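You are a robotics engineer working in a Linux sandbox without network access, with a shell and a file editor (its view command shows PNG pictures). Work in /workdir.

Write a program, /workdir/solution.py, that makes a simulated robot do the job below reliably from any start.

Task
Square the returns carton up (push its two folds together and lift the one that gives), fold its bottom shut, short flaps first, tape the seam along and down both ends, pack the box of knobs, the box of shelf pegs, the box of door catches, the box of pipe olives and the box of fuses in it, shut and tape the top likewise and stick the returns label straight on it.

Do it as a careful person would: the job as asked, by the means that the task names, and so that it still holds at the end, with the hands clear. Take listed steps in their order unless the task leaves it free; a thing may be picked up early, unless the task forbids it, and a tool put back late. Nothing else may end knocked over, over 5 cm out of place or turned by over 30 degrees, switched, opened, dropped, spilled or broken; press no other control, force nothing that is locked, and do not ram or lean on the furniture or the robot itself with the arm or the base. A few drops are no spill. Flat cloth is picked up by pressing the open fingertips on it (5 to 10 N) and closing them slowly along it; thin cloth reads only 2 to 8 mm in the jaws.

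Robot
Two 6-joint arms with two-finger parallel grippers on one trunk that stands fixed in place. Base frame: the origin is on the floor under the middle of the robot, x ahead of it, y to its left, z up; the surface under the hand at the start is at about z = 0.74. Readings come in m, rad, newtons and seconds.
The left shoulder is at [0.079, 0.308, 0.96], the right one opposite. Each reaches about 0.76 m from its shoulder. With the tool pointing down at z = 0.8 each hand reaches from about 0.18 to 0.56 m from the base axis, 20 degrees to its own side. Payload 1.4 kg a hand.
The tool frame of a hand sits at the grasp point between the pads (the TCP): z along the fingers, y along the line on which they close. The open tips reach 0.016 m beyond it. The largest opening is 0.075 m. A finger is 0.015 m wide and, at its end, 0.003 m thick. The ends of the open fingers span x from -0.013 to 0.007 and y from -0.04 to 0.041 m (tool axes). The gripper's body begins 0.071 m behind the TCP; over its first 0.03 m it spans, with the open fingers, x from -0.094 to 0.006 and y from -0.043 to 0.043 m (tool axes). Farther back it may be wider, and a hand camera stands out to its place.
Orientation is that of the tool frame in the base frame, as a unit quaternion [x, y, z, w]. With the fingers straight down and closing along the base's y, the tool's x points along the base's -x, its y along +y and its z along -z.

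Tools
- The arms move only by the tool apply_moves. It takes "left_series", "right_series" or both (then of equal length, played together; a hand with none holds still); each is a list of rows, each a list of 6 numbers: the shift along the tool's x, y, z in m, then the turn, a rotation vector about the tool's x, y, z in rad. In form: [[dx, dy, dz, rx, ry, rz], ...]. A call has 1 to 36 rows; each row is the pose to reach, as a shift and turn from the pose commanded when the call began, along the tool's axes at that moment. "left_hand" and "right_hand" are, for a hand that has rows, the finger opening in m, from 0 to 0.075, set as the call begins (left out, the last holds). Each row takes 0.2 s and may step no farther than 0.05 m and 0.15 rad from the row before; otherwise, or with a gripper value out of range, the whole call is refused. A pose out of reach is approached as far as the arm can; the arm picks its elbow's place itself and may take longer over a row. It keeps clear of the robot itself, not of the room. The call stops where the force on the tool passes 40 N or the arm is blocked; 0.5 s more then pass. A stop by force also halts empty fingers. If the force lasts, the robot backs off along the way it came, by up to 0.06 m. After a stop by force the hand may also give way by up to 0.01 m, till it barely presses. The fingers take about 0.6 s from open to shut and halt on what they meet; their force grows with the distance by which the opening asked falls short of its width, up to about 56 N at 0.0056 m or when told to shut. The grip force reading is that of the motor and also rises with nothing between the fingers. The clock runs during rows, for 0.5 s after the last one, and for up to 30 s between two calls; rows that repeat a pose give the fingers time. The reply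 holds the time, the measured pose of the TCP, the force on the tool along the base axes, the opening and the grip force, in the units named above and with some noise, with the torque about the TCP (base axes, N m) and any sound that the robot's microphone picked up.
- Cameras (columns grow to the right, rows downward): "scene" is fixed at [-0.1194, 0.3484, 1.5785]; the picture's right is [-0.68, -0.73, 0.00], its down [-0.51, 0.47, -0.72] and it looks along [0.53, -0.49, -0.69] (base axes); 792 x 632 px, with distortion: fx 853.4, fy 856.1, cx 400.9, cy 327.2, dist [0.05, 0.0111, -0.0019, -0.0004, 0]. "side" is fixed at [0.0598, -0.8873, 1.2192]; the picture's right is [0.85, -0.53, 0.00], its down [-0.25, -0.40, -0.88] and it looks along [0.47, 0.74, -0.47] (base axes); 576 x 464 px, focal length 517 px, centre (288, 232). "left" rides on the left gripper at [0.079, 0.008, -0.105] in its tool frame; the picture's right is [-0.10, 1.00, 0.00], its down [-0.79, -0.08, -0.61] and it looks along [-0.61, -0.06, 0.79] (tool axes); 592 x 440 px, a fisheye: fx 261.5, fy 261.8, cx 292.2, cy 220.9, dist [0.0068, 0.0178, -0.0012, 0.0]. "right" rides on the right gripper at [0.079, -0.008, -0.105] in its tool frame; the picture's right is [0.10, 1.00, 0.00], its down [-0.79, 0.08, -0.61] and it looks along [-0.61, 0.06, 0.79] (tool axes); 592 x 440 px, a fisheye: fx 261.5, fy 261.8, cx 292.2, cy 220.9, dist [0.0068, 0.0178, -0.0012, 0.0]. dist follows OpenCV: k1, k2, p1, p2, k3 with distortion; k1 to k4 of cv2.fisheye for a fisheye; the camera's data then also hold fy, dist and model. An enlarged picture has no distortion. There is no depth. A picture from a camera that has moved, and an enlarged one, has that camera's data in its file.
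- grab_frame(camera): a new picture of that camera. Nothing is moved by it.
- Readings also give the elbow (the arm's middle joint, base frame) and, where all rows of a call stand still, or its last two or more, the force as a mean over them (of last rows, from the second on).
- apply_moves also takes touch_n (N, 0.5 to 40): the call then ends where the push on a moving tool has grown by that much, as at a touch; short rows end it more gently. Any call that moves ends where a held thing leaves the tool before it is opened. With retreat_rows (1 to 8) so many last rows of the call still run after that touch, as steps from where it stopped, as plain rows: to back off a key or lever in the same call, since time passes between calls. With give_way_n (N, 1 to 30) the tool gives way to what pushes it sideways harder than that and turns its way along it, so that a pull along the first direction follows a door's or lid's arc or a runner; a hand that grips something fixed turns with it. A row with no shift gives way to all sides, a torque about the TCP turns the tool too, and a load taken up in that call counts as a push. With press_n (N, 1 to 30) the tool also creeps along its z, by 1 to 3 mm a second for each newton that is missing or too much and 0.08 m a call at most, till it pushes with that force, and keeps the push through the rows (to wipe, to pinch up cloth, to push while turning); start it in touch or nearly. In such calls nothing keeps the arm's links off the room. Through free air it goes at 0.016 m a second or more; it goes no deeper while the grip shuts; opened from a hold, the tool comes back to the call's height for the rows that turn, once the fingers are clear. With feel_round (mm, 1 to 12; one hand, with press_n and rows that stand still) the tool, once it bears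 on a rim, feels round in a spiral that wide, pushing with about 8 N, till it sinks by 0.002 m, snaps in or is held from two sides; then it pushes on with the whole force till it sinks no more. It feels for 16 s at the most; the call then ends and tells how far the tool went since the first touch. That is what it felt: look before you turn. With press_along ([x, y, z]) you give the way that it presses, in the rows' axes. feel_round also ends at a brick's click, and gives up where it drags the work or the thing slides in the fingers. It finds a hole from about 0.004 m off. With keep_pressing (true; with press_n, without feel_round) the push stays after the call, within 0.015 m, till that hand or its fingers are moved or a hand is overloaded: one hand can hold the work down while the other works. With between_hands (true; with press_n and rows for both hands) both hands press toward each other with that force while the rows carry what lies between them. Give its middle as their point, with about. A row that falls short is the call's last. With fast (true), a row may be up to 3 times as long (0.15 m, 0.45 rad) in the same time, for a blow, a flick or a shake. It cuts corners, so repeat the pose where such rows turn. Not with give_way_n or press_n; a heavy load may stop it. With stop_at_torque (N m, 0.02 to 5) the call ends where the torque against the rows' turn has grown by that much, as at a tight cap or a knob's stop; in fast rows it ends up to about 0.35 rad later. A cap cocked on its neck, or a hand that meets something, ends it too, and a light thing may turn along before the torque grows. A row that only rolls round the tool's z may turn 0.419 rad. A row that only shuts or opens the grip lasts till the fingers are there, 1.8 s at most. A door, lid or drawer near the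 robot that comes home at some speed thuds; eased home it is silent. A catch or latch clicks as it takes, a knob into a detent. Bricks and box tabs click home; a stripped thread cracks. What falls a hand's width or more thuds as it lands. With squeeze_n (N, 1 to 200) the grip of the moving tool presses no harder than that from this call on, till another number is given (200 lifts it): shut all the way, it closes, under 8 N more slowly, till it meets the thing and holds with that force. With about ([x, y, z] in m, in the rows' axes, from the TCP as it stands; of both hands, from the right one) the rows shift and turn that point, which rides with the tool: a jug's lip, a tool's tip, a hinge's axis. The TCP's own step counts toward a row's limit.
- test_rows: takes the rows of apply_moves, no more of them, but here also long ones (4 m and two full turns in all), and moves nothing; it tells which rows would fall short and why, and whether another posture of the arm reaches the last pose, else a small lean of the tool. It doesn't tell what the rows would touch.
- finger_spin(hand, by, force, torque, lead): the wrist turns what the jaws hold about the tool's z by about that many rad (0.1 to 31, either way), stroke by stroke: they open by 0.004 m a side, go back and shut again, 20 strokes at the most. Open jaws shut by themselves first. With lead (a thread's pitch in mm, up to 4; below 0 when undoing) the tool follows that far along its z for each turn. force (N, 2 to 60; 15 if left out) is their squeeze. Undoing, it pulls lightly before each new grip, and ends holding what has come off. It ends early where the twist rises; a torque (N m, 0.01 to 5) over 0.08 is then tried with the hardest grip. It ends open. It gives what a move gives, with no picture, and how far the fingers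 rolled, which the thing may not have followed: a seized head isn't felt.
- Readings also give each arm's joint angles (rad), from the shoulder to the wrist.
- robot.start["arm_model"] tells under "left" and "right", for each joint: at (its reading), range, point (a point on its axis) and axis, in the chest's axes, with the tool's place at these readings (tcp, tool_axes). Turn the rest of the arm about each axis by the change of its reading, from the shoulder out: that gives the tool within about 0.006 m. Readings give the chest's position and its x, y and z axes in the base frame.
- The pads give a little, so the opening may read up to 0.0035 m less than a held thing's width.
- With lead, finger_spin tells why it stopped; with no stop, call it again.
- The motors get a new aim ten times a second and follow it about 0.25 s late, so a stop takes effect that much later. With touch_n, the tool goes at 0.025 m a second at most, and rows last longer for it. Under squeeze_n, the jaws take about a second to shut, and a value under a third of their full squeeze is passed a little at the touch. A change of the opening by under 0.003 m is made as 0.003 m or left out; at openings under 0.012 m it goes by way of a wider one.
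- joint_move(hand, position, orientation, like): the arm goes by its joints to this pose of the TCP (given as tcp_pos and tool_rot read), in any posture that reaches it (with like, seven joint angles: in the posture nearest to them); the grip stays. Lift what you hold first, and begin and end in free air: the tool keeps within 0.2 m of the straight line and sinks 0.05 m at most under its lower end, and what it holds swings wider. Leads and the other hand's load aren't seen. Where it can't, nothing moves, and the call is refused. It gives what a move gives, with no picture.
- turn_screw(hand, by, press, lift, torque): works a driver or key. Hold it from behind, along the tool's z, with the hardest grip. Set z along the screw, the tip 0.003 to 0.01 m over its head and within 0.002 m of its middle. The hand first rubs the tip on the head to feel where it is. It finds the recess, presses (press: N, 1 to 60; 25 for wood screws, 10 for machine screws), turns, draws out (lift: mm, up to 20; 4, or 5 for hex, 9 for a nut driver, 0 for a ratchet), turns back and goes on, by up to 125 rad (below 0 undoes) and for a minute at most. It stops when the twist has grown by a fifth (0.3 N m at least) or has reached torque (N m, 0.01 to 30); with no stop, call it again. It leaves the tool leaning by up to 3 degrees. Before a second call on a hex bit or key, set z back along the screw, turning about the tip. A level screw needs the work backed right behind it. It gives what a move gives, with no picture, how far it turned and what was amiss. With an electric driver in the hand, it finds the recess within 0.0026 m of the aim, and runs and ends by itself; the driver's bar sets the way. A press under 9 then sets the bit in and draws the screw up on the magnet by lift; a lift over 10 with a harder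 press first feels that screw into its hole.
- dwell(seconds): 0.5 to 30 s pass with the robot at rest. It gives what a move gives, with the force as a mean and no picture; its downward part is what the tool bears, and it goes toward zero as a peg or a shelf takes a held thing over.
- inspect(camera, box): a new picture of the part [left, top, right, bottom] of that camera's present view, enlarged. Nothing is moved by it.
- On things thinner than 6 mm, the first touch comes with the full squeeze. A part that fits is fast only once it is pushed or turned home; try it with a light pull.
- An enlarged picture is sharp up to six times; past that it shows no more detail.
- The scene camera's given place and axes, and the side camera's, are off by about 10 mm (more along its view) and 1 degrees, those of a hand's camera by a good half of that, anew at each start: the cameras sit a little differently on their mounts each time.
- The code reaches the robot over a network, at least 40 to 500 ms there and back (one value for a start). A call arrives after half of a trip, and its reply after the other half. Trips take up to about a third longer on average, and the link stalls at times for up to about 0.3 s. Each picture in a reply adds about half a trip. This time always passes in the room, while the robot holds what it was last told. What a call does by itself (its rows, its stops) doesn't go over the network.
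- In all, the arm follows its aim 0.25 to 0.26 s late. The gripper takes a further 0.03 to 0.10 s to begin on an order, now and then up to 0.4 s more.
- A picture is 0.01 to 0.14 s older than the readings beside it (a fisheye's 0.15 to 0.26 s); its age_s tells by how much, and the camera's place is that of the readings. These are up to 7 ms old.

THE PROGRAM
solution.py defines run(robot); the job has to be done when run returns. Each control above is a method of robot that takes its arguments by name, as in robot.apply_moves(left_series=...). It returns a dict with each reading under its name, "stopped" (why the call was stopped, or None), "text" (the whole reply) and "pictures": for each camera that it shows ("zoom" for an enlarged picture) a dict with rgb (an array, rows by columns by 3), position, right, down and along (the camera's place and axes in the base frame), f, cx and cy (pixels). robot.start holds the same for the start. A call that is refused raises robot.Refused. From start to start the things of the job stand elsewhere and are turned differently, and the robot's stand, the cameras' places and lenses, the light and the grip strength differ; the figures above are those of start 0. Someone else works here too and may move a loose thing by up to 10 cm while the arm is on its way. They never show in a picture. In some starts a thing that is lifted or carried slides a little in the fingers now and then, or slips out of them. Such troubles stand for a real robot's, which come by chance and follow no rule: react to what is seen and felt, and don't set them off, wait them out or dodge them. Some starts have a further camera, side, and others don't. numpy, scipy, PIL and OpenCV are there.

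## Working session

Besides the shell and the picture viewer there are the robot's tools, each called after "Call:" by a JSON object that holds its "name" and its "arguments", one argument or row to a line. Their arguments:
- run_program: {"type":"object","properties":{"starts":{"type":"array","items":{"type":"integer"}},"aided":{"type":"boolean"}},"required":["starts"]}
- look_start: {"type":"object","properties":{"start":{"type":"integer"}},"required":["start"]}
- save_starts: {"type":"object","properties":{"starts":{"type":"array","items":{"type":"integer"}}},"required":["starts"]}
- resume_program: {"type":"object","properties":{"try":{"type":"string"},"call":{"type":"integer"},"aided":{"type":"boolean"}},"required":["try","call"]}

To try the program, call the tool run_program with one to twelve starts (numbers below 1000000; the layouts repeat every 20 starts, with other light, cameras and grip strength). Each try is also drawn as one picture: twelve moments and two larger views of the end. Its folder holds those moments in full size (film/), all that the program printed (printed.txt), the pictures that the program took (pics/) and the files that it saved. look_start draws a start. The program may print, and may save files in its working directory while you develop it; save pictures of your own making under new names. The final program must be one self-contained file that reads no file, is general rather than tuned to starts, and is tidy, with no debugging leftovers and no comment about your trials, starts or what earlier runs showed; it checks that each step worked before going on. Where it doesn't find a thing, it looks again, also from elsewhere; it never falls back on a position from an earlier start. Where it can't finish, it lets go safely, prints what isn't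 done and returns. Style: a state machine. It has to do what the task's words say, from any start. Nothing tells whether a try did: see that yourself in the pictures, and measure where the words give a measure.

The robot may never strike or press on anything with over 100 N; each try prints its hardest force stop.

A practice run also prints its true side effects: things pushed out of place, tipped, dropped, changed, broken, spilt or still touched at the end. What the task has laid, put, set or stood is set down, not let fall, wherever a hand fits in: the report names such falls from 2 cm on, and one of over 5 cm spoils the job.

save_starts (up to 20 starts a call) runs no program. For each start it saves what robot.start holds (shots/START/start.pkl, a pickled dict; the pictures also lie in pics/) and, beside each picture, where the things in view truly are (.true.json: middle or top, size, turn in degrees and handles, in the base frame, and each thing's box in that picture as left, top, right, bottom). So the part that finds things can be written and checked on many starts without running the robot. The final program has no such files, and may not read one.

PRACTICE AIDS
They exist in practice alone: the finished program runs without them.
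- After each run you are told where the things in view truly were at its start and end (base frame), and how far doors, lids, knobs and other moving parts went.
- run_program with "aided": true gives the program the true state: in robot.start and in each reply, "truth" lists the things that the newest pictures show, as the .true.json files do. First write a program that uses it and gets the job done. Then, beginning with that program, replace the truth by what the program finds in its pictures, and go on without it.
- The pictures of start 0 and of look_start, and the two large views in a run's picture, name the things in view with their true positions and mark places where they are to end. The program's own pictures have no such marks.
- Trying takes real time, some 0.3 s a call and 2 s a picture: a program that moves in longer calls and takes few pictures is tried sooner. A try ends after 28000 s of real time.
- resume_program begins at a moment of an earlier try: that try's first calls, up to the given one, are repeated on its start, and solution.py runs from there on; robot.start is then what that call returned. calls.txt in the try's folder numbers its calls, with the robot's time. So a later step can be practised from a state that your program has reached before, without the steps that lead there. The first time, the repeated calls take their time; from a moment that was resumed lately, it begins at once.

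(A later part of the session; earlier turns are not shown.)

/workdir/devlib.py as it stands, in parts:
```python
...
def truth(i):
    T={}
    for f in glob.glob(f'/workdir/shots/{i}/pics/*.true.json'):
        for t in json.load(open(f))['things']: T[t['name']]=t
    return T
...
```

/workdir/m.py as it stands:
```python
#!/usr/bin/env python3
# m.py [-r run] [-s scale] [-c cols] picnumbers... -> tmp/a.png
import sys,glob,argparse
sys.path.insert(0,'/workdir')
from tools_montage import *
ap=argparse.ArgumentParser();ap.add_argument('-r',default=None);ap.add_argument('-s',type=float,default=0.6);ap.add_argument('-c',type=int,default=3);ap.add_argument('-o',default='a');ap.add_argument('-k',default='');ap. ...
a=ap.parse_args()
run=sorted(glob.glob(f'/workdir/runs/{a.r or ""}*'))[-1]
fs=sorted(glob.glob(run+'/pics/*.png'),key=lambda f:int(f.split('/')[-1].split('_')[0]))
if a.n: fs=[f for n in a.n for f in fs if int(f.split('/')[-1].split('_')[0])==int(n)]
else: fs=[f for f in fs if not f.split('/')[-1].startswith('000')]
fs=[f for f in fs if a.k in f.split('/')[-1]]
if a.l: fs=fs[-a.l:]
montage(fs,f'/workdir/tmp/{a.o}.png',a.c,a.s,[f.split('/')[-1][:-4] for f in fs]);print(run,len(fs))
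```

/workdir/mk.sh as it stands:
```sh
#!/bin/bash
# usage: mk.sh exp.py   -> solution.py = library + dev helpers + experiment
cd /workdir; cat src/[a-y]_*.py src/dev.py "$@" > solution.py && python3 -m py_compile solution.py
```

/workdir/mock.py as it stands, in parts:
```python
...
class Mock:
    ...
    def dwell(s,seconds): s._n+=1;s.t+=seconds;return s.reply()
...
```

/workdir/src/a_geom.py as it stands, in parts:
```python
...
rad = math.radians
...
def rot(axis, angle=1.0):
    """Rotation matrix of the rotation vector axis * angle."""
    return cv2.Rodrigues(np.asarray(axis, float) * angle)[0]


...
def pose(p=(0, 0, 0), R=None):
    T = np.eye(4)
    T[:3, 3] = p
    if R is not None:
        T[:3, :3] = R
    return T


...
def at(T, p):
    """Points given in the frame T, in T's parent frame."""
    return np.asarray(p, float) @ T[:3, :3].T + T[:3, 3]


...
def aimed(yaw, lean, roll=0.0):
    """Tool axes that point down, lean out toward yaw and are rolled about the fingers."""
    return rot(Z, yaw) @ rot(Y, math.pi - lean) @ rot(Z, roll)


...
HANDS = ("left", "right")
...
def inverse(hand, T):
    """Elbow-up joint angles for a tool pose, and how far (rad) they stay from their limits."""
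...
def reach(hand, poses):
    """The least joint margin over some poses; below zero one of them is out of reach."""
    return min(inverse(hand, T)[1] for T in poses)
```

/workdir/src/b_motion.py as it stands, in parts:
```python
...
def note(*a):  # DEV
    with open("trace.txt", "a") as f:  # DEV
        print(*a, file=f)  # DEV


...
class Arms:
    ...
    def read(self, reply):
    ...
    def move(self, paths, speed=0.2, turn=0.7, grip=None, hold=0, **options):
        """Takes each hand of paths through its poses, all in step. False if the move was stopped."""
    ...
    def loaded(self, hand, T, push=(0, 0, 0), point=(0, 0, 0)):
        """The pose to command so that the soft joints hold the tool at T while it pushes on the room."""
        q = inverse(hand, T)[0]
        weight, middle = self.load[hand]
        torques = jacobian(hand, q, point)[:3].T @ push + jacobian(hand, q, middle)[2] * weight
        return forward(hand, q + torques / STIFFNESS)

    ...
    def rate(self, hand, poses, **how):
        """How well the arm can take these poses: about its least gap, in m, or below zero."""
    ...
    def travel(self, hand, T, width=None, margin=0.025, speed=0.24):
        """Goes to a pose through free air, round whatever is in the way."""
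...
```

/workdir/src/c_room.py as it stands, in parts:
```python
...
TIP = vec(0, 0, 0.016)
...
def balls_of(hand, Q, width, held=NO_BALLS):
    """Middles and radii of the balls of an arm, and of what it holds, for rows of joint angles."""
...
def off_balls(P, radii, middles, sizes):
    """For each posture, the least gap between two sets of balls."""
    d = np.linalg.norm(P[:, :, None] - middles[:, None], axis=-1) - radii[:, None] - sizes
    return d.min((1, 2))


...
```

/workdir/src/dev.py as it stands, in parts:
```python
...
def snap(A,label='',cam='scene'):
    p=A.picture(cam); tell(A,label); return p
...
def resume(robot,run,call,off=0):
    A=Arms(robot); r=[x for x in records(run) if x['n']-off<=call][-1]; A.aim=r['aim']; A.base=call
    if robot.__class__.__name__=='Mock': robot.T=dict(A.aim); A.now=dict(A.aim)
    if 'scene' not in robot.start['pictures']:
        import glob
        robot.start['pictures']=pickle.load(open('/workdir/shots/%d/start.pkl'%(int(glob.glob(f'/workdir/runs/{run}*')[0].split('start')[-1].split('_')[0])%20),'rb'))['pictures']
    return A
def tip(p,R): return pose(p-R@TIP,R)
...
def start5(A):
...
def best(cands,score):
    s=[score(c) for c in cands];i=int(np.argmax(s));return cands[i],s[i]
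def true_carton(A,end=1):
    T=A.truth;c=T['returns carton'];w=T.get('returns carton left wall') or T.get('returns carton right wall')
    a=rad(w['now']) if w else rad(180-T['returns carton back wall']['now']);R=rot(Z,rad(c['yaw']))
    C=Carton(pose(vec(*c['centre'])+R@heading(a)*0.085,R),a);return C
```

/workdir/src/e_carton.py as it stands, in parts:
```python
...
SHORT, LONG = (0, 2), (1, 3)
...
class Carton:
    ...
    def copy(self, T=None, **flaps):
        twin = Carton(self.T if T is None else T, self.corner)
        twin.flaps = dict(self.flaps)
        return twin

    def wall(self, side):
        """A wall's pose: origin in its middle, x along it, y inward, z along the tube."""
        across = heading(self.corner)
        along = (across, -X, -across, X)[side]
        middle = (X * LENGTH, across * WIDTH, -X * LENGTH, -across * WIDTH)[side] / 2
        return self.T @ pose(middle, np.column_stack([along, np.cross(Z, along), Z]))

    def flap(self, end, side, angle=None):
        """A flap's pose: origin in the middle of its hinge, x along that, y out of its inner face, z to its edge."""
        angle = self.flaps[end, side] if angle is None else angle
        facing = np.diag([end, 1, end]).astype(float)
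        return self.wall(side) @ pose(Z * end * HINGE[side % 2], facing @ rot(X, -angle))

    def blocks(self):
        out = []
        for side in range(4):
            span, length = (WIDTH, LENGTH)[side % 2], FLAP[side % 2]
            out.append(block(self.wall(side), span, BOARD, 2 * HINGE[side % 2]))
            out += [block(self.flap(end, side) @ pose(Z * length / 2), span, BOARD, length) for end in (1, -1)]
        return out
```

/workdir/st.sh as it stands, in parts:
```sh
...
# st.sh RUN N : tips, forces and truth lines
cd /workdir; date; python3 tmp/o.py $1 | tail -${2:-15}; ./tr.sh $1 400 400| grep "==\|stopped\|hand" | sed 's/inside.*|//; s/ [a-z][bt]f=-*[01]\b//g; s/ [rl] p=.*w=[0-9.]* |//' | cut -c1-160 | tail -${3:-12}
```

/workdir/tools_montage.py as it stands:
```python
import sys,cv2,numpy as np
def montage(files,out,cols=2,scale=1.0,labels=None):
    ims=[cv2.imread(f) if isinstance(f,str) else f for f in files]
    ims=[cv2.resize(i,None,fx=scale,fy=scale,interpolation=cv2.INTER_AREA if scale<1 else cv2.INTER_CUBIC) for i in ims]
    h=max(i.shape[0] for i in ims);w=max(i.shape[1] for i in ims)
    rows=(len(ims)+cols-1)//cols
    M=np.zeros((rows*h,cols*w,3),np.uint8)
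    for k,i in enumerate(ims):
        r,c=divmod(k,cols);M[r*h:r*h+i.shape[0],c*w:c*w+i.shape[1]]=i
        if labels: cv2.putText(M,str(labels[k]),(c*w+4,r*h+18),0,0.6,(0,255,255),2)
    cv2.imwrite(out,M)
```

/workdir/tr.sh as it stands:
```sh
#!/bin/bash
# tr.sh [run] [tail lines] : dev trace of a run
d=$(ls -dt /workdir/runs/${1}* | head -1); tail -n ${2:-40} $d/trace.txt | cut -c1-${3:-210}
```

View /workdir/tmp/a.png

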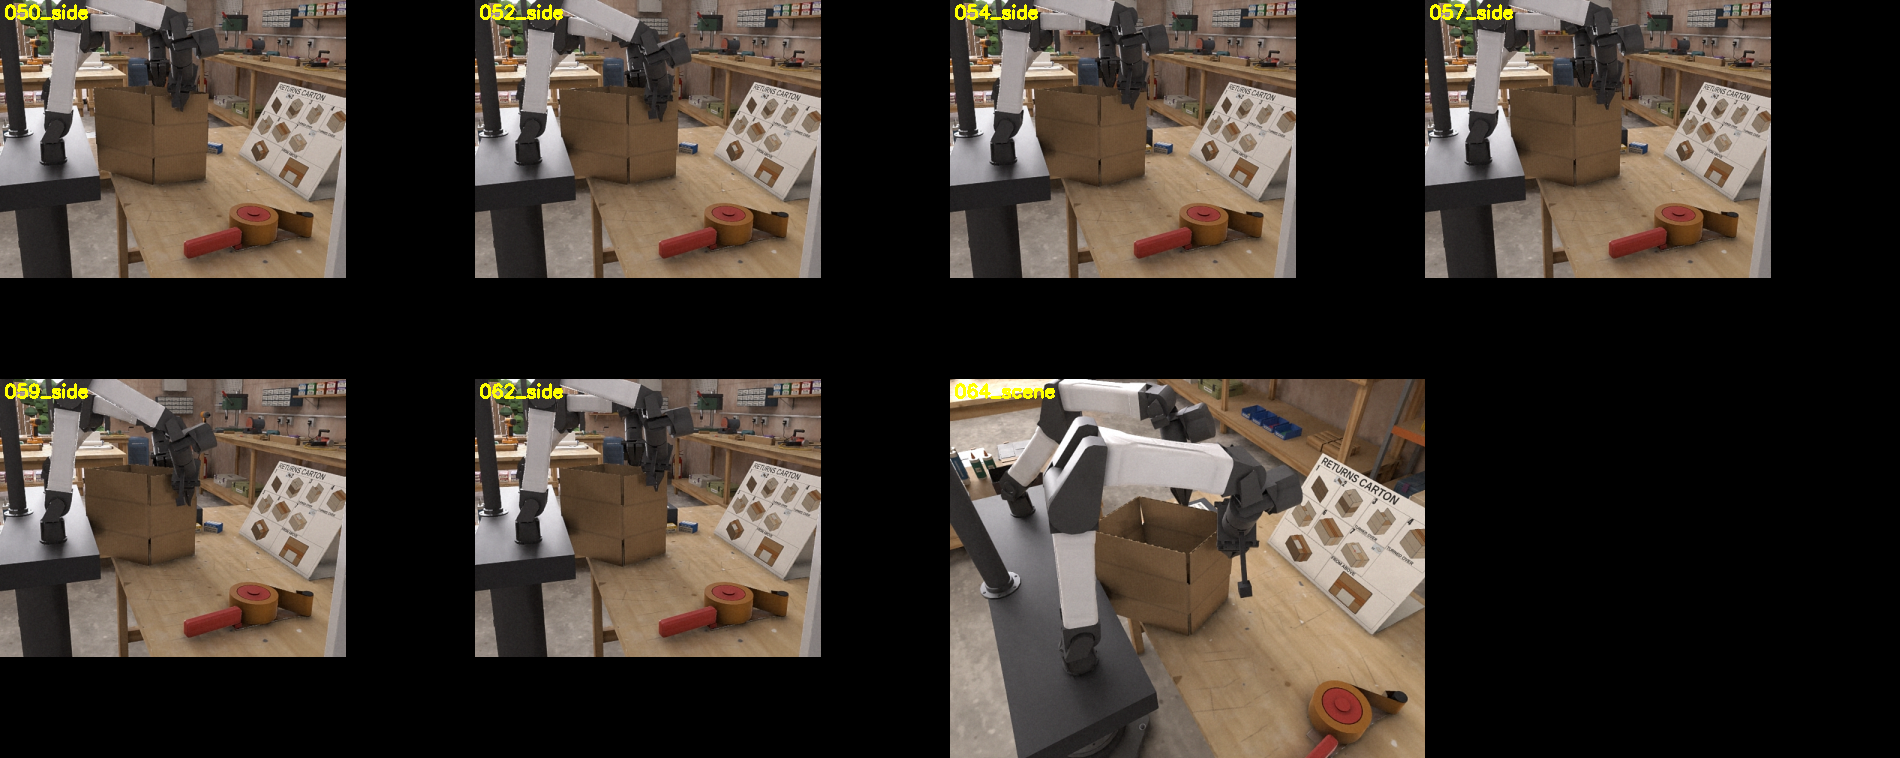

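```bash
cd /workdir
cat > exp/lib2.py <<'E'
def arc(C,side,angles,way=1,r=0.06,along=0.0):
    return [at(C.flap(1,side,rad(a)),(along,-0.004*way,r)) for a in angles]
def bent(C,sides,a):
    D=C.copy()
    for s in sides: D.flaps[1,s]=rad(a)
    return D
def fingers_for(A,h,C,side,sides,angles,way,**k):
    P=arc(C,side,angles,way,**k);scenes=[bent(C,sides,a+8*way).blocks() for a in angles]
    push=way*C.wall(side)[:3,1];out=[]
    for c in [(rad(y),rad(l),rad(r)) for y in range(-180,180,20) for l in range(10,61,10) for r in range(-180,180,30)]:
        R=aimed(*c);r=[];T=[tip(p,R) for p in P]
        if reach(h,T)<0.06: continue
        for i,p in enumerate(P):
            A.room.things['carton']=scenes[i];r.append(A.rate(h,[T[i]],touching=('carton',),other=None,width=0))
        out.append((min(r),0.008*min(R[:,2]@push,0.5),c,balls_of(h,np.array([inverse(h,t)[0] for t in T]),0)))
    A.room.things['carton']=C.blocks()
    return sorted(out,key=lambda o:-min(o[0],0.015)-o[1])[:40]
def fold_pair(A,C,sides,angles=(0,45,90,120),way=1,**k):
    L,R=(fingers_for(A,h,C,sides[h],sides.values(),angles,way,**k.get(h,{})) for h in HANDS)
    (l,r),s=best([(l,r) for l in L for r in R],lambda c:min(0.015,c[0][0],c[1][0],off_balls(*c[0][3],*c[1][3]).min()-0.015)+c[0][1]+c[1][1])
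    note('==',np.degrees(l[2]).round(),np.degrees(r[2]).round(),l[0],r[0],s)
    R={'left':aimed(*l[2]),'right':aimed(*r[2])}
    def go(a,b,F=1.5,speed=0.06,**o):
        S=np.linspace(a,b,2+int(abs(b-a)/5))
        return A.move({h:[A.loaded(h,tip(p,R[h]),way*F*C.flap(1,sides[h],rad(s))[:3,1],TIP) for s,p in zip(S,arc(C,sides[h],S,way,**k.get(h,{})))] for h in HANDS},speed=speed,**o)
    def start(a):
        for h in ('right','left'): A.travel(h,tip(arc(C,sides[h],[a],way,**k.get(h,{}))[0],R[h]),0)
    return start,go
E
cat > exp/e16.py <<'E'
def run(robot):
    A=resume(robot,'020',33); start5(A)
    C=Carton(pose((0.411,-0.188,0.876),rot(Z,rad(-87))),rad(80.5))
    A.room.things['carton']=C.blocks()
    start,go=fold_pair(A,C,{'right':3,'left':1},(20,0,-25,-50),-1)
    start(22);go(22,-20);snap(A,'-20','side');go(-20,-50);snap(A,'-50','side');go(-50,10,0);snap(A,'back','side')
    snap(A,'later','scene')
    if robot.__class__.__name__!='Mock': C=true_carton(A)
    C=bent(C,LONG,-25);A.room.things['carton']=C.blocks()
    start,go=fold_pair(A,C,{'right':0,'left':2})
    start(-18)
    go(-18,30);snap(A,'30','side')
    if robot.__class__.__name__!='Mock' and A.truth['returns carton right bottom flap']['now']<8: return
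    go(30,90);snap(A,'90','side')
    go(90,20,0);snap(A,'back','side');robot.dwell(seconds=3);snap(A,'later','side')
    go(20,120);snap(A,'120','side')
    go(120,30,0);snap(A,'back','side');robot.dwell(seconds=3);snap(A,'later','scene')
E
./mk.sh exp/lib1.py exp/lib2.py exp/e16.py && time python3 mock.py 5 | tail; cat tmp/mock/trace.txt | cut -c1-130 | grep -v "carton \["
```

```text
sim time 35.0 calls 25
== [-80.  60.  60.] [ 80.  30. -30.] 0.003924975822661762 0.016435230264918027 0.003869507183937399
    [33] t=3.1 r p=[ 0.351 -0.185  0.994] e=[-0. -0. -0.] a=[ 0. -0.  0.] F=[0 0 0] w=0.0
    [34] t=7.6 l p=[ 0.467 -0.185  0.989] e=[-0.  0.  0.] a=[-0.  0. -0.] F=[0 0 0] w=0.0
    [35] t=9.5 l p=[ 0.518 -0.177  0.989] e=[0. 0. 0.] a=[-0. -0. -0.] F=[0 0 0] w=0.0 r p=[ 0.298 -0.189  0.994] e=[-0. -0. -0.] 
    [37] t=10.8 l p=[ 0.54  -0.175  0.965] e=[ 0.  0. -0.] a=[-0. -0. -0.] F=[0 0 0] w=0.0 r p=[ 0.273 -0.191  0.977] e=[ 0. -0. -
    [39] t=13.1 l p=[ 0.479 -0.185  0.993] e=[0. 0. 0.] a=[-0.  0.  0.] F=[0 0 0] w=0.0 r p=[ 0.339 -0.186  0.999] e=[-0.  0. -0.]
== [-100.   40.    0.] [ 60.  40. -30.] 0.018620988665464785 0.01767199973811414 0.023
    [42] t=15.0 r p=[ 0.41  -0.339  0.991] e=[-0.  0. -0.] a=[ 0. -0.  0.] F=[0 0 0] w=0.0
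    [43] t=18.1 l p=[ 0.409 -0.036  0.991] e=[ 0.  0. -0.] a=[0. 0. 0.] F=[0 0 0] w=0.0
    [44] t=19.8 l p=[ 0.402 -0.089  0.988] e=[ 0.  0. -0.] a=[ 0. -0.  0.] F=[0 0 0] w=0.0 r p=[ 0.413 -0.285  0.988] e=[-0.  0. -
    [46] t=21.7 l p=[ 0.398 -0.114  0.931] e=[ 0.  0. -0.] a=[ 0. -0. -0.] F=[0 0 0] w=0.0 r p=[ 0.414 -0.258  0.934] e=[-0.  0. -
    [48] t=23.8 l p=[ 0.405 -0.075  0.993] e=[ 0.  0. -0.] a=[ 0. -0.  0.] F=[0 0 0] w=0.0 r p=[ 0.414 -0.3    0.993] e=[ 0.  0. -
    [52] t=29.5 l p=[ 0.399 -0.104  0.9  ] e=[ 0.  0. -0.] a=[ 0. -0. -0.] F=[0 0 0] w=0.0 r p=[ 0.414 -0.267  0.903] e=[ 0.  0. -
    [54] t=32.0 l p=[ 0.404 -0.084  0.989] e=[ 0.  0. -0.] a=[ 0. -0.  0.] F=[0 0 0] w=0.0 r p=[ 0.415 -0.29   0.989] e=[-0.  0. -
real	0m6.348s
user	0m6.148s
sys	0m0.203s
```

Call:
{"name": "resume_program", "arguments": {
  "try": "020_start5",
  "call": 33,
  "aided": true
}}

```text
start 5: the program ran to its end; ended at 92 s after 13 calls; force stops 0; side effects: rt carton back bottom is still touched; rt carton right bottom is still touched; picture: runs/022_start5/film.png
truly, at the start (base frame, m): returns carton middle [0.425, -0.195, 0.742], turned -90.0 degrees; box of knobs middle [0.269, 0.078, 0.758], turned -95.0 degrees; returns carton inside top [0.38, -0.195, 0.828], turned -90.0 degrees; box of shelf pegs middle [0.381, 0.075, 0.755], turned -163.0 degrees; box of door catches middle [0.388, 0.18, 0.757], turned 10.0 degrees; box of pipe olives middle [0.635, -0.014, 0.756], turned 130.0 degrees; box of fuses middle [0.55, -0.007, 0.754], turned 2.0 degrees; returns label middle [0.53, 0.105, 0.815], turned -90.0 degrees; returns carton left bottom flap middle [0.335, -0.16, 0.749], turned to 0.0 degrees (shut 90.0, open 0.0);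 returns carton front bottom flap middle [0.331, -0.195, 0.742], turned to 0.0 degrees (shut 90.0, open 0.0); returns carton left wall middle [0.425, -0.16, 0.749], turned to 2.0 degrees (shut 90.0, open 0.0); returns carton back bottom flap middle [0.331, -0.365, 0.752], turned to 0.0 degrees (shut 90.0, open 0.0); returns carton right bottom flap middle [0.335, -0.4, 0.745], turned to -0.0 degrees (shut 90.0, open 0.0); returns carton back wall middle [0.425, -0.365, 0.752], turned to 178.0 degrees (shut 90.0, open 0.0); returns carton left top flap middle [0.515, -0.16, 0.749], turned to 0.0 degrees (shut 90.0, open 0.0); returns carton front top flap middle [0.519, -0.195, 0.742], turned to 0.0 degrees (shut 90.0, open 0.0)
truly, at the end (base frame, m): returns carton middle [0.217, -0.145, 0.876], turned -71.0 degrees; box of knobs middle [0.269, 0.078, 0.758], turned -95.0 degrees; returns carton inside top [0.299, -0.117, 0.921], turned -71.0 degrees; box of shelf pegs middle [0.381, 0.075, 0.755], turned -163.0 degrees; box of door catches middle [0.388, 0.18, 0.757], turned 10.0 degrees; box of pipe olives middle [0.635, -0.014, 0.756], turned 130.0 degrees; box of fuses middle [0.55, -0.007, 0.754], turned 2.0 degrees; returns label middle [0.53, 0.105, 0.815], turned -90.0 degrees; returns carton right bottom flap middle [0.329, -0.303, 0.966], turned to -1.3 degrees (shut 90.0, open 0.0); returns carton left bottom flap middle [0.254, -0.072, 0.966], turned to 1.0 degrees (shut 90.0, open 0.0); returns carton back bottom flap middle [0.365, -0.229, 0.97], turned to 4.1 degrees (shut 90.0, open 0.0); returns carton right wall middle [0.33, -0.302, 0.876], turned to 41.4 degrees (shut 90.0, open 0.0); returns carton front bottom flap middle [0.216, -0.145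, 0.97], turned to -1.4 degrees (shut 90.0, open 0.0); returns carton left wall middle [0.255, -0.071, 0.876], turned to 41.4 degrees (shut 90.0, open 0.0); returns carton back wall middle [0.368, -0.228, 0.876], turned to 138.6 degrees (shut 90.0, open 0.0); returns carton right top flap middle [0.33, -0.302, 0.787], turned to -0.0 degrees (shut 90.0, open 0.0)
truly, parts that move: returns carton left bottom flap turns from 90 (shut) to 0 (open) degrees: 0 at the start, -0.7 to 1 on the way, 1 at the end; returns carton front bottom flap turns from 90 (shut) to 0 (open) degrees: 0 at the start, -3.3 to 0.7 on the way, -1.4 at the end; returns carton left wall turns from 90 (shut) to 0 (open) degrees: 2 at the start, 2 to 83.8 on the way, 41.4 at the end; returns carton back bottom flap turns from 90 (shut) to 0 (open) degrees: 0 at the start, 0 to 6.5 on the way, 4.1 at the end; returns carton right bottom flap turns from 90 (shut) to 0 (open) degrees: -0 at the start, -1.3 to -0 on the way, -1.3 at the end; returns carton back wall turns from 90 (shut) to 0 (open) degrees: 178 at the start, 96.2 to 178 on the way, 138.6 at the end; returns carton left top flap turns from 90 (shut) to 0 (open) degrees: 0 at the start, 0 to 0 on the way, 0 at the end; returns carton front top flap turns from 90 (shut) to 0 (open) degrees: 0 at the start, 0 to 2.1 on the way, 1.6 at the end
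```

```bash
cd /workdir && ./tr.sh 022 40 180; ./m.py -r 022 -s 0.6 -l 8 -c 4
```

```text
== [-80.  60.  60.] [ 80.  30. -30.] 0.003924975822661762 0.016435230264918027 0.003869507183937399
    [34] t=69.7 r p=[ 0.355 -0.183  0.996] e=[4. 2. 1.] a=[-0.3 -0.3 -0.2] F=[2. 0. 2.] w=12.1
    [35] t=74.5 l p=[ 0.477 -0.183  1.022] e=[10.  3. 34.] a=[-3.2 -3.5  0.9] F=[-3.  2.  3.] w=0.0
    [36] t=76.5 l p=[ 0.516 -0.178  0.999] e=[-2. -1. 10.] a=[-0.7 -1.  -0.1] F=[-5.  4. -0.] w=0.0 r p=[ 0.307 -0.189  0.999] e=[9. 0. 5.] a=[ 0.6 -1.8 -0.2] F=[ 2. -0.  2.] w=0.8
== -20 [37] carton [0.293, -0.193, 0.876] yaw -95.0 tilt 90 inside [0.379, -0.2, 0.921] | fbf=-3 bbf=4 lbf=-1 bw=103 rbf=-1 lw=77 rw=77 ftf=2
    [38] t=78.3 l p=[ 0.533 -0.18   0.978] e=[-7. -5. 14.] a=[-1.3 -0.7 -0.7] F=[-6.  4. -0.] w=0.0 r p=[ 0.281 -0.19   0.984] e=[8. 1. 6.] a=[ 0.9 -1.5 -0.2] F=[ 1. -0.  1.] w=0.8
== -50 [39] carton [0.255, -0.189, 0.876] yaw -104.0 tilt 90 inside [0.339, -0.21, 0.921] | fbf=-3 lbf=-1 bbf=2 rbf=-1 lw=84 bw=96 rw=84 ftf=2
    [40] t=81.0 l p=[ 0.481 -0.184  0.988] e=[ 2.  1. -5.] a=[ 0.5  0.4 -0.1] F=[ 3. -2.  1.] w=0.0 r p=[ 0.336 -0.186  0.996] e=[-3. -1. -2.] a=[-0.4  0.4 -0.3] F=[-2.  1. -0.] w=
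== back [41] carton [0.244, -0.187, 0.876] yaw -98.0 tilt 90 inside [0.33, -0.2, 0.921] | bbf=4 fbf=-1 lbf=-0 bw=102 lw=78 rbf=-1 rw=78 btf=1
== later [42] carton [0.244, -0.187, 0.876] yaw -98.0 tilt 90 inside [0.33, -0.2, 0.921] | bbf=4 fbf=-1 lbf=-0 bw=102 lw=78 rbf=-1 rw=78 btf=1
== [-100.   40.    0.] [ 40.  40. -30.] 0.018328310456062022 0.019628245969324415 0.023
    [43] t=87.8 r p=[ 0.292 -0.364  0.996] e=[ 1. -2.  5.] a=[ 0.  -0.9 -0.2] F=[-1. -0.  1.] w=0.8
    [44] t=90.2 l p=[ 0.355 -0.065  0.999] e=[5. 1. 8.] a=[-0.9 -1.9  0.2] F=[ 0. -0.  0.] w=0.0
    [45] t=92.0 l p=[ 0.33  -0.105  0.993] e=[-0. 11.  5.] a=[0.6 0.1 0.5] F=[-2.  5.  0.] w=0.0 r p=[ 0.316 -0.32   0.998] e=[ 9. -9.  9.] a=[-1.4 -2.4 -1. ] F=[ 0. -3.  2.] w=1.2
== 30 [46] carton [0.217, -0.145, 0.876] yaw -71.0 tilt 90 inside [0.299, -0.117, 0.921] | rbf=-1 lbf=1 bbf=4 rw=41 fbf=-1 lw=41 bw=139 rtf=-0
/workdir/runs/022_start5 6
```

View /workdir/tmp/a.png

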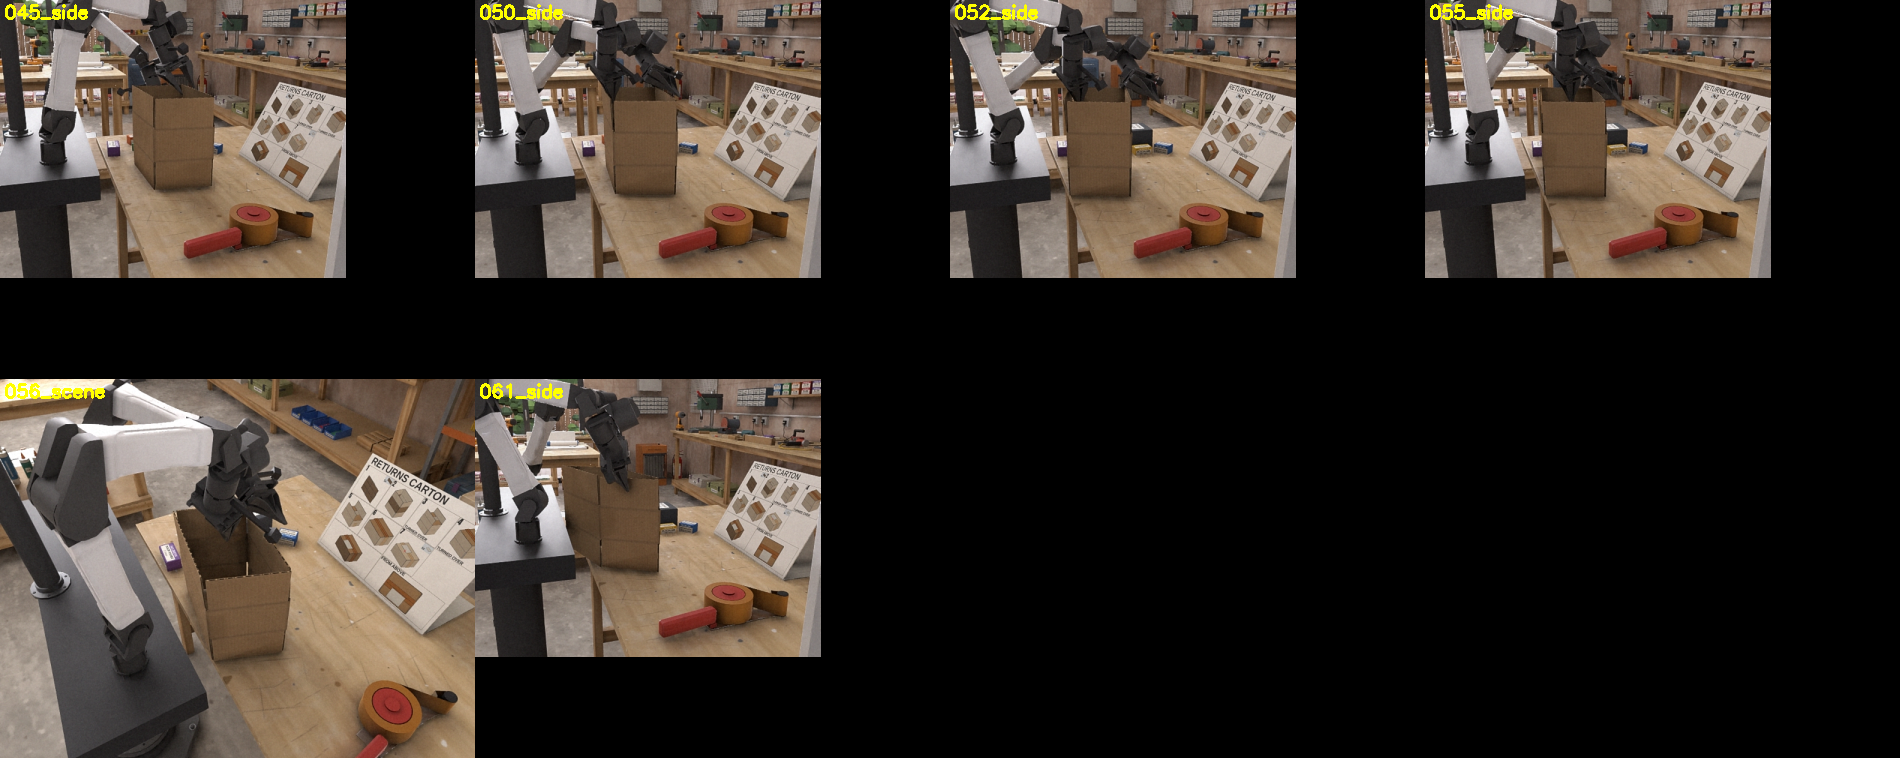

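```bash
cd /workdir && python3 - <<'E'
s=open('exp/lib2.py').read()
s=s.replace("scenes=[bent(C,sides,a+8*way).blocks() for a in angles]","scenes=[bent(C,sides,way*max(0,way*a+8)).blocks() for a in angles]")
s=s.replace("[:40]","[:150]").replace("0.008*min(","0.004*min(")
s=s.replace("""        for h in ('right','left'): A.travel(h,tip(arc(C,sides[h],[a],way,**k.get(h,{}))[0],R[h]),0)""","""        T={h:tip(arc(C,sides[h],[a],way,**k.get(h,{}))[0],R[h]) for h in HANDS}
        for h in ('right','left'): A.travel(h,T[h]@pose((0,0,-0.05)),0)
        A.move(T,speed=0.1)""")
s=s.replace("""    (l,r),s=best([(l,r) for l in L for r in R],lambda c:min(0.015,c[0][0],c[1][0],off_balls(*c[0][3],*c[1][3]).min()-0.015)+c[0][1]+c[1][1])""","""    (l,r),s=best([(l,r) for l in L[::2] for r in R[::2]],lambda c:min(0.015,c[0][0],c[1][0],off_balls(*c[0][3],*c[1][3]).min()-0.01)+c[0][1]+c[1][1])""")
open('exp/lib2.py','w').write(s)
s=open('exp/e16.py').read()
s=s.replace("{'right':3,'left':1},(20,0,-25,-50),-1)","{'right':1,'left':3},(22,0,-25,-50),-1)")
s=s.replace("    snap(A,'later','scene')\n    if","    snap(A,'later','scene')\n    if robot.__class__.__name__!='Mock' and A.truth['returns carton back bottom flap']['now']>-3: return\n    if")
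open('exp/e16.py','w').write(s)
E
./mk.sh exp/lib1.py exp/lib2.py exp/e16.py && time python3 mock.py 5 | tail; cat tmp/mock/trace.txt | cut -c1-130 | grep -v "carton \[" | head -12
```

```text
sim time 35.8 calls 27
== [-80.  40. -60.] [40. 30. 30.] 0.016218336337615845 0.014294654857514891 0.015578581461843627
    [33] t=3.1 r p=[ 0.444 -0.22   1.038] e=[ 0. -0.  0.] a=[-0. -0. -0.] F=[0 0 0] w=0.0
    [34] t=5.4 l p=[ 0.345 -0.135  1.031] e=[-0.  0.  0.] a=[0. 0. 0.] F=[0 0 0] w=0.0
    [35] t=6.7 l p=[ 0.351 -0.167  0.993] e=[-0.  0.  0.] a=[0. 0. 0.] F=[0 0 0] w=0.0 r p=[ 0.463 -0.204  0.994] e=[ 0. -0.  0.] 
    [36] t=8.4 l p=[ 0.298 -0.168  0.992] e=[-0.  0.  0.] a=[ 0. -0. -0.] F=[0 0 0] w=0.0 r p=[ 0.514 -0.203  0.999] e=[-0. -0.  0
    [38] t=9.7 l p=[ 0.274 -0.167  0.972] e=[-0. -0.  0.] a=[ 0. -0. -0.] F=[0 0 0] w=0.0 r p=[ 0.536 -0.202  0.979] e=[-0.  0.  0
    [40] t=11.8 l p=[ 0.339 -0.167  0.997] e=[-0. -0. -0.] a=[ 0. -0. -0.] F=[0 0 0] w=0.0 r p=[ 0.475 -0.204  0.999] e=[-0.  0. -
== [-100.   40.    0.] [ 60.  40. -30.] 0.018620988665464785 0.01767199973811414 0.019000000000000003
    [43] t=14.7 r p=[ 0.394 -0.367  1.029] e=[-0.  0. -0.] a=[ 0. -0.  0.] F=[0 0 0] w=0.0
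    [44] t=17.6 l p=[ 0.415 -0.004  1.029] e=[-0. -0.  0.] a=[ 0. -0. -0.] F=[0 0 0] w=0.0
    [45] t=18.9 l p=[ 0.409 -0.036  0.991] e=[-0. -0.  0.] a=[ 0. -0. -0.] F=[0 0 0] w=0.0 r p=[ 0.41  -0.339  0.991] e=[-0.  0. -
    [46] t=20.6 l p=[ 0.402 -0.089  0.988] e=[-0. -0.  0.] a=[ 0. -0. -0.] F=[0 0 0] w=0.0 r p=[ 0.413 -0.285  0.988] e=[-0.  0.  
real	0m8.455s
user	0m8.135s
sys	0m0.223s
```

Call:
{"name": "resume_program", "arguments": {
  "try": "020_start5",
  "call": 33,
  "aided": true
}}

```text
start 5: the program ran to its end; ended at 116 s after 27 calls; force stops 0; side effects: rt carton back bottom is still touched; picture: runs/023_start5/film.png
truly, at the start (base frame, m): returns carton middle [0.425, -0.195, 0.742], turned -90.0 degrees; box of knobs middle [0.269, 0.078, 0.758], turned -95.0 degrees; returns carton inside top [0.38, -0.195, 0.828], turned -90.0 degrees; box of shelf pegs middle [0.381, 0.075, 0.755], turned -163.0 degrees; box of door catches middle [0.388, 0.18, 0.757], turned 10.0 degrees; box of pipe olives middle [0.635, -0.014, 0.756], turned 130.0 degrees; box of fuses middle [0.55, -0.007, 0.754], turned 2.0 degrees; returns label middle [0.53, 0.105, 0.815], turned -90.0 degrees; returns carton left bottom flap middle [0.335, -0.16, 0.749], turned to 0.0 degrees (shut 90.0, open 0.0); returns carton front bottom flap middle [0.331, -0.195, 0.742], turned to 0.0 degrees (shut 90.0, open 0.0); returns carton left wall middle [0.425, -0.16, 0.749], turned to 2.0 degrees (shut 90.0, open 0.0); returns carton back bottom flap middle [0.331, -0.365, 0.752], turned to 0.0 degrees (shut 90.0, open 0.0); returns carton right bottom flap middle [0.335, -0.4, 0.745], turned to -0.0 degrees (shut 90.0, open 0.0); returns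 carton back wall middle [0.425, -0.365, 0.752], turned to 178.0 degrees (shut 90.0, open 0.0); returns carton left top flap middle [0.515, -0.16, 0.749], turned to 0.0 degrees (shut 90.0, open 0.0); returns carton front top flap middle [0.519, -0.195, 0.742], turned to 0.0 degrees (shut 90.0, open 0.0)
truly, at the end (base frame, m): returns carton middle [0.309, -0.188, 0.884], turned -23.0 degrees; box of knobs middle [0.269, 0.078, 0.758], turned -95.0 degrees; returns carton inside top [0.344, -0.114, 0.937], turned -23.0 degrees; box of shelf pegs middle [0.381, 0.075, 0.755], turned -163.0 degrees; box of door catches middle [0.388, 0.18, 0.757], turned 10.0 degrees; box of pipe olives middle [0.635, -0.014, 0.756], turned 130.0 degrees; box of fuses middle [0.55, -0.007, 0.754], turned 2.0 degrees; returns label middle [0.53, 0.105, 0.815], turned -90.0 degrees; returns carton right bottom flap middle [0.505, -0.226, 0.965], turned to 1.4 degrees (shut 90.0, open 0.0); returns carton left bottom flap middle [0.284, -0.131, 0.982], turned to 1.3 degrees (shut 90.0, open 0.0); returns carton front bottom flap middle [0.311, -0.201, 0.976], turned to -1.5 degrees (shut 90.0, open 0.0); returns carton back bottom flap middle [0.479, -0.156, 0.979], turned to -3.6 degrees (shut 90.0, open 0.0); returns carton left wall middle [0.282, -0.119, 0.893], turned to 36.0 degrees (shut 90.0, open 0.0); returns carton right wall middle [0.504, -0.215, 0.876], turned to 36.0 degrees (shut 90.0, open 0.0); returns carton back wall middle [0.476, -0.146, 0.886], turned to 144.0 degrees (shut 90.0, open 0.0); returns carton left top flap middle [0.28, -0.107, 0.804], turned to 0.0 degrees (shut 90.0, open 0.0)
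truly, parts that move: returns carton left bottom flap turns from 90 (shut) to 0 (open) degrees: 0 at the start, 0 to 4.2 on the way, 1.3 at the end; returns carton front bottom flap turns from 90 (shut) to 0 (open) degrees: 0 at the start, -10.2 to 0.7 on the way, -1.5 at the end; returns carton left wall turns from 90 (shut) to 0 (open) degrees: 2 at the start, 2 to 80.5 on the way, 36 at the end; returns carton back bottom flap turns from 90 (shut) to 0 (open) degrees: 0 at the start, -19.2 to 6.2 on the way, -3.6 at the end; returns carton right bottom flap turns from 90 (shut) to 0 (open) degrees: -0 at the start, -0.8 to 8.1 on the way, 1.4 at the end; returns carton back wall turns from 90 (shut) to 0 (open) degrees: 178 at the start, 99.5 to 178 on the way, 144 at the end; returns carton left top flap turns from 90 (shut) to 0 (open) degrees: 0 at the start, 0 to 0 on the way, 0 at the end; returns carton front top flap turns from 90 (shut) to 0 (open) degrees: 0 at the start, 0 to 1.3 on the way, 1 at the end
```

```bash
cd /workdir && ./tr.sh 023 40 180 | sed 's/inside.*|//'; ./m.py -r 023 -s 0.6 -l 8 -c 4
```

```text
== [-80.  40. -60.] [40. 30. 30.] 0.016218336337615845 0.014294654857514891 0.015578581461843627
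    [34] t=72.7 r p=[ 0.443 -0.219  1.037] e=[-1.  1. -0.] a=[-0.4 -0.3  0.4] F=[-3. -0. -2.] w=0.8
    [35] t=75.4 l p=[ 0.344 -0.134  1.034] e=[-1.  1.  3.] a=[-0.6 -0.3 -0.4] F=[-4.  2. -2.] w=0.0
    [36] t=76.7 l p=[ 0.348 -0.162  0.995] e=[-3.  5.  2.] a=[ 0.2  0.6 -0.4] F=[-1.  2. -0.] w=0.0 r p=[ 0.464 -0.206  1.001] e=[ 1. -1.  7.] a=[ 0.4 -0.7  0.1] F=[-1.  0.  1.] w=
    [37] t=78.5 l p=[ 0.321 -0.169  0.994] e=[23. -1.  1.] a=[-1.6 -3.1  2. ] F=[ 6. -4.  1.] w=0.0 r p=[ 0.497 -0.203  1.002] e=[-17.  -0.   3.] a=[0.6 2.6 0.1] F=[-7. -1. -1.] w=
== -20 [38] carton [0.328, -0.182, 0.876] yaw -79.0 tilt 90  fbf=-10 bbf=-12 lbf=0 bw=106 rbf=-1 lw=74 rw=74 ftf=1
    [39] t=80.2 l p=[ 0.314 -0.173  0.992] e=[40. -6. 20.] a=[-4.2 -6.5  3.7] F=[ 7. -2.  2.] w=0.0 r p=[ 0.514 -0.2    0.986] e=[-23.   2.   8.] a=[0.8 3.6 0.1] F=[-7. -2.  0.] w=
== -50 [40] carton [0.326, -0.185, 0.876] yaw -69.0 tilt 90  fbf=-10 bbf=-19 rbf=-1 bw=106 lbf=0 rw=74 lw=74 btf=0
    [41] t=82.7 l p=[ 0.337 -0.168  1.   ] e=[-2. -0.  3.] a=[-0.2 -0.6  0.2] F=[-3.  3. -3.] w=0.0 r p=[ 0.476 -0.204  0.995] e=[ 1. -1. -3.] a=[-0.   0.8 -0. ] F=[2. 1. 1.] w=0.8
== back [42] carton [0.322, -0.193, 0.876] yaw -63.0 tilt 90  fbf=-2 bbf=-7 rbf=-1 lbf=0 bw=109 rw=71 lw=71 btf=-0
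== later [43] carton [0.322, -0.193, 0.876] yaw -63.0 tilt 90  fbf=-2 bbf=-7 rbf=-1 lbf=0 bw=109 rw=71 lw=71 btf=-0
== [-100.   40.  -30.] [ 60.  40. -30.] 0.01602244210744385 0.0181071609790669 0.019000000000000003
    [44] t=90.5 r p=[ 0.443 -0.348  1.035] e=[ 1. -0.  6.] a=[-0.5 -0.8 -0.1] F=[-1.  1. -0.] w=0.8
    [45] t=93.1 l p=[ 0.358 -0.012  1.039] e=[ 2. -1.  9.] a=[-0.5 -1.6  0.1] F=[-0. -2.  0.] w=0.0
    [46] t=94.4 l p=[ 0.351 -0.042  0.999] e=[0. 1. 8.] a=[-0.7 -0.4 -0.5] F=[-2.  1.  1.] w=0.0 r p=[ 0.459 -0.321  0.997] e=[ 0. -2.  6.] a=[ 0.1 -0.9 -0.1] F=[-0. -1.  2.] w=0.8
    [47] t=96.2 l p=[ 0.355 -0.089  0.995] e=[-3.  6.  7.] a=[-0.4  0.3 -0.1] F=[-4.  4. -1.] w=0.0 r p=[ 0.457 -0.272  0.992] e=[ 9. -6.  5.] a=[-0.5 -1.9 -0.8] F=[ 2. -2.  1.] w=
== 30 [48] carton [0.289, -0.194, 0.876] yaw -38.0 tilt 90  rbf=8 lbf=4 bbf=-7 rw=44 fbf=-1 lw=44 bw=136 rtf=-0
    [49] t=98.5 l p=[ 0.354 -0.115  0.956] e=[-7.  5. 25.] a=[-0.9 -0.1 -0.7] F=[-1.  3.  8.] w=0.0 r p=[ 0.46  -0.245  0.959] e=[18. -5. 26.] a=[ 0.9 -5.1 -1. ] F=[ 1. -3. 10.] w=
== 90 [50] carton [0.318, -0.169, 0.876] yaw -28.0 tilt 90  rbf=7 lbf=4 fbf=-3 bbf=-13 rw=20 lw=20 bw=160 rtf=-0
    [51] t=101.0 l p=[ 0.357 -0.085  0.99 ] e=[ 1. -4. -3.] a=[ 0.2 -0.2  0.4] F=[ 2. -2.  1.] w=0.0 r p=[ 0.452 -0.282  0.991] e=[-1. -1. -2.] a=[-0.6 -0.1 -0.4] F=[-1.  1. -0.] w
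== back [52] carton [0.323, -0.225, 0.883] yaw -22.0 tilt 94  rbf=2 lbf=2 rw=42 bbf=-7 fbf=-2 lw=42 bw=138 rtf=-0
== later [54] carton [0.323, -0.226, 0.883] yaw -22.0 tilt 94  rbf=2 lbf=2 rw=42 bbf=-7 fbf=-2 lw=42 bw=138 rtf=-0
    [55] t=108.4 l p=[ 0.358 -0.128  0.942] e=[ -1. -16.  41.] a=[-6.6 -2.  -2.2] F=[ 1.  2. 10.] w=0.0 r p=[ 0.471 -0.241  0.956] e=[26.  8. 53.] a=[ 3.9 -8.6  0.3] F=[-2. -2. 16.
== 120 [56] carton [0.317, -0.17, 0.876] yaw -23.0 tilt 90  rbf=3 bbf=-3 fbf=-3 lbf=1 rw=13 bw=167 lw=13 ltf=0
    [57] t=111.3 l p=[ 0.356 -0.095  0.986] e=[-1. -4. -3.] a=[0.1 0.4 0.1] F=[ 3. -3.  1.] w=0.0 r p=[ 0.45  -0.271  0.988] e=[-2.  0. -2.] a=[-0.5 -0.1 -0.1] F=[-3.  2. -2.] w=0.
== back [58] carton [0.309, -0.188, 0.883] yaw -23.0 tilt 84  rbf=1 lbf=1 bbf=-4 fbf=-2 lw=36 rw=36 bw=144 ltf=0
== later [60] carton [0.309, -0.188, 0.884] yaw -23.0 tilt 84  rbf=1 lbf=1 fbf=-2 bbf=-4 lw=36 rw=36 bw=144 ltf=0
/workdir/runs/023_start5 8
```

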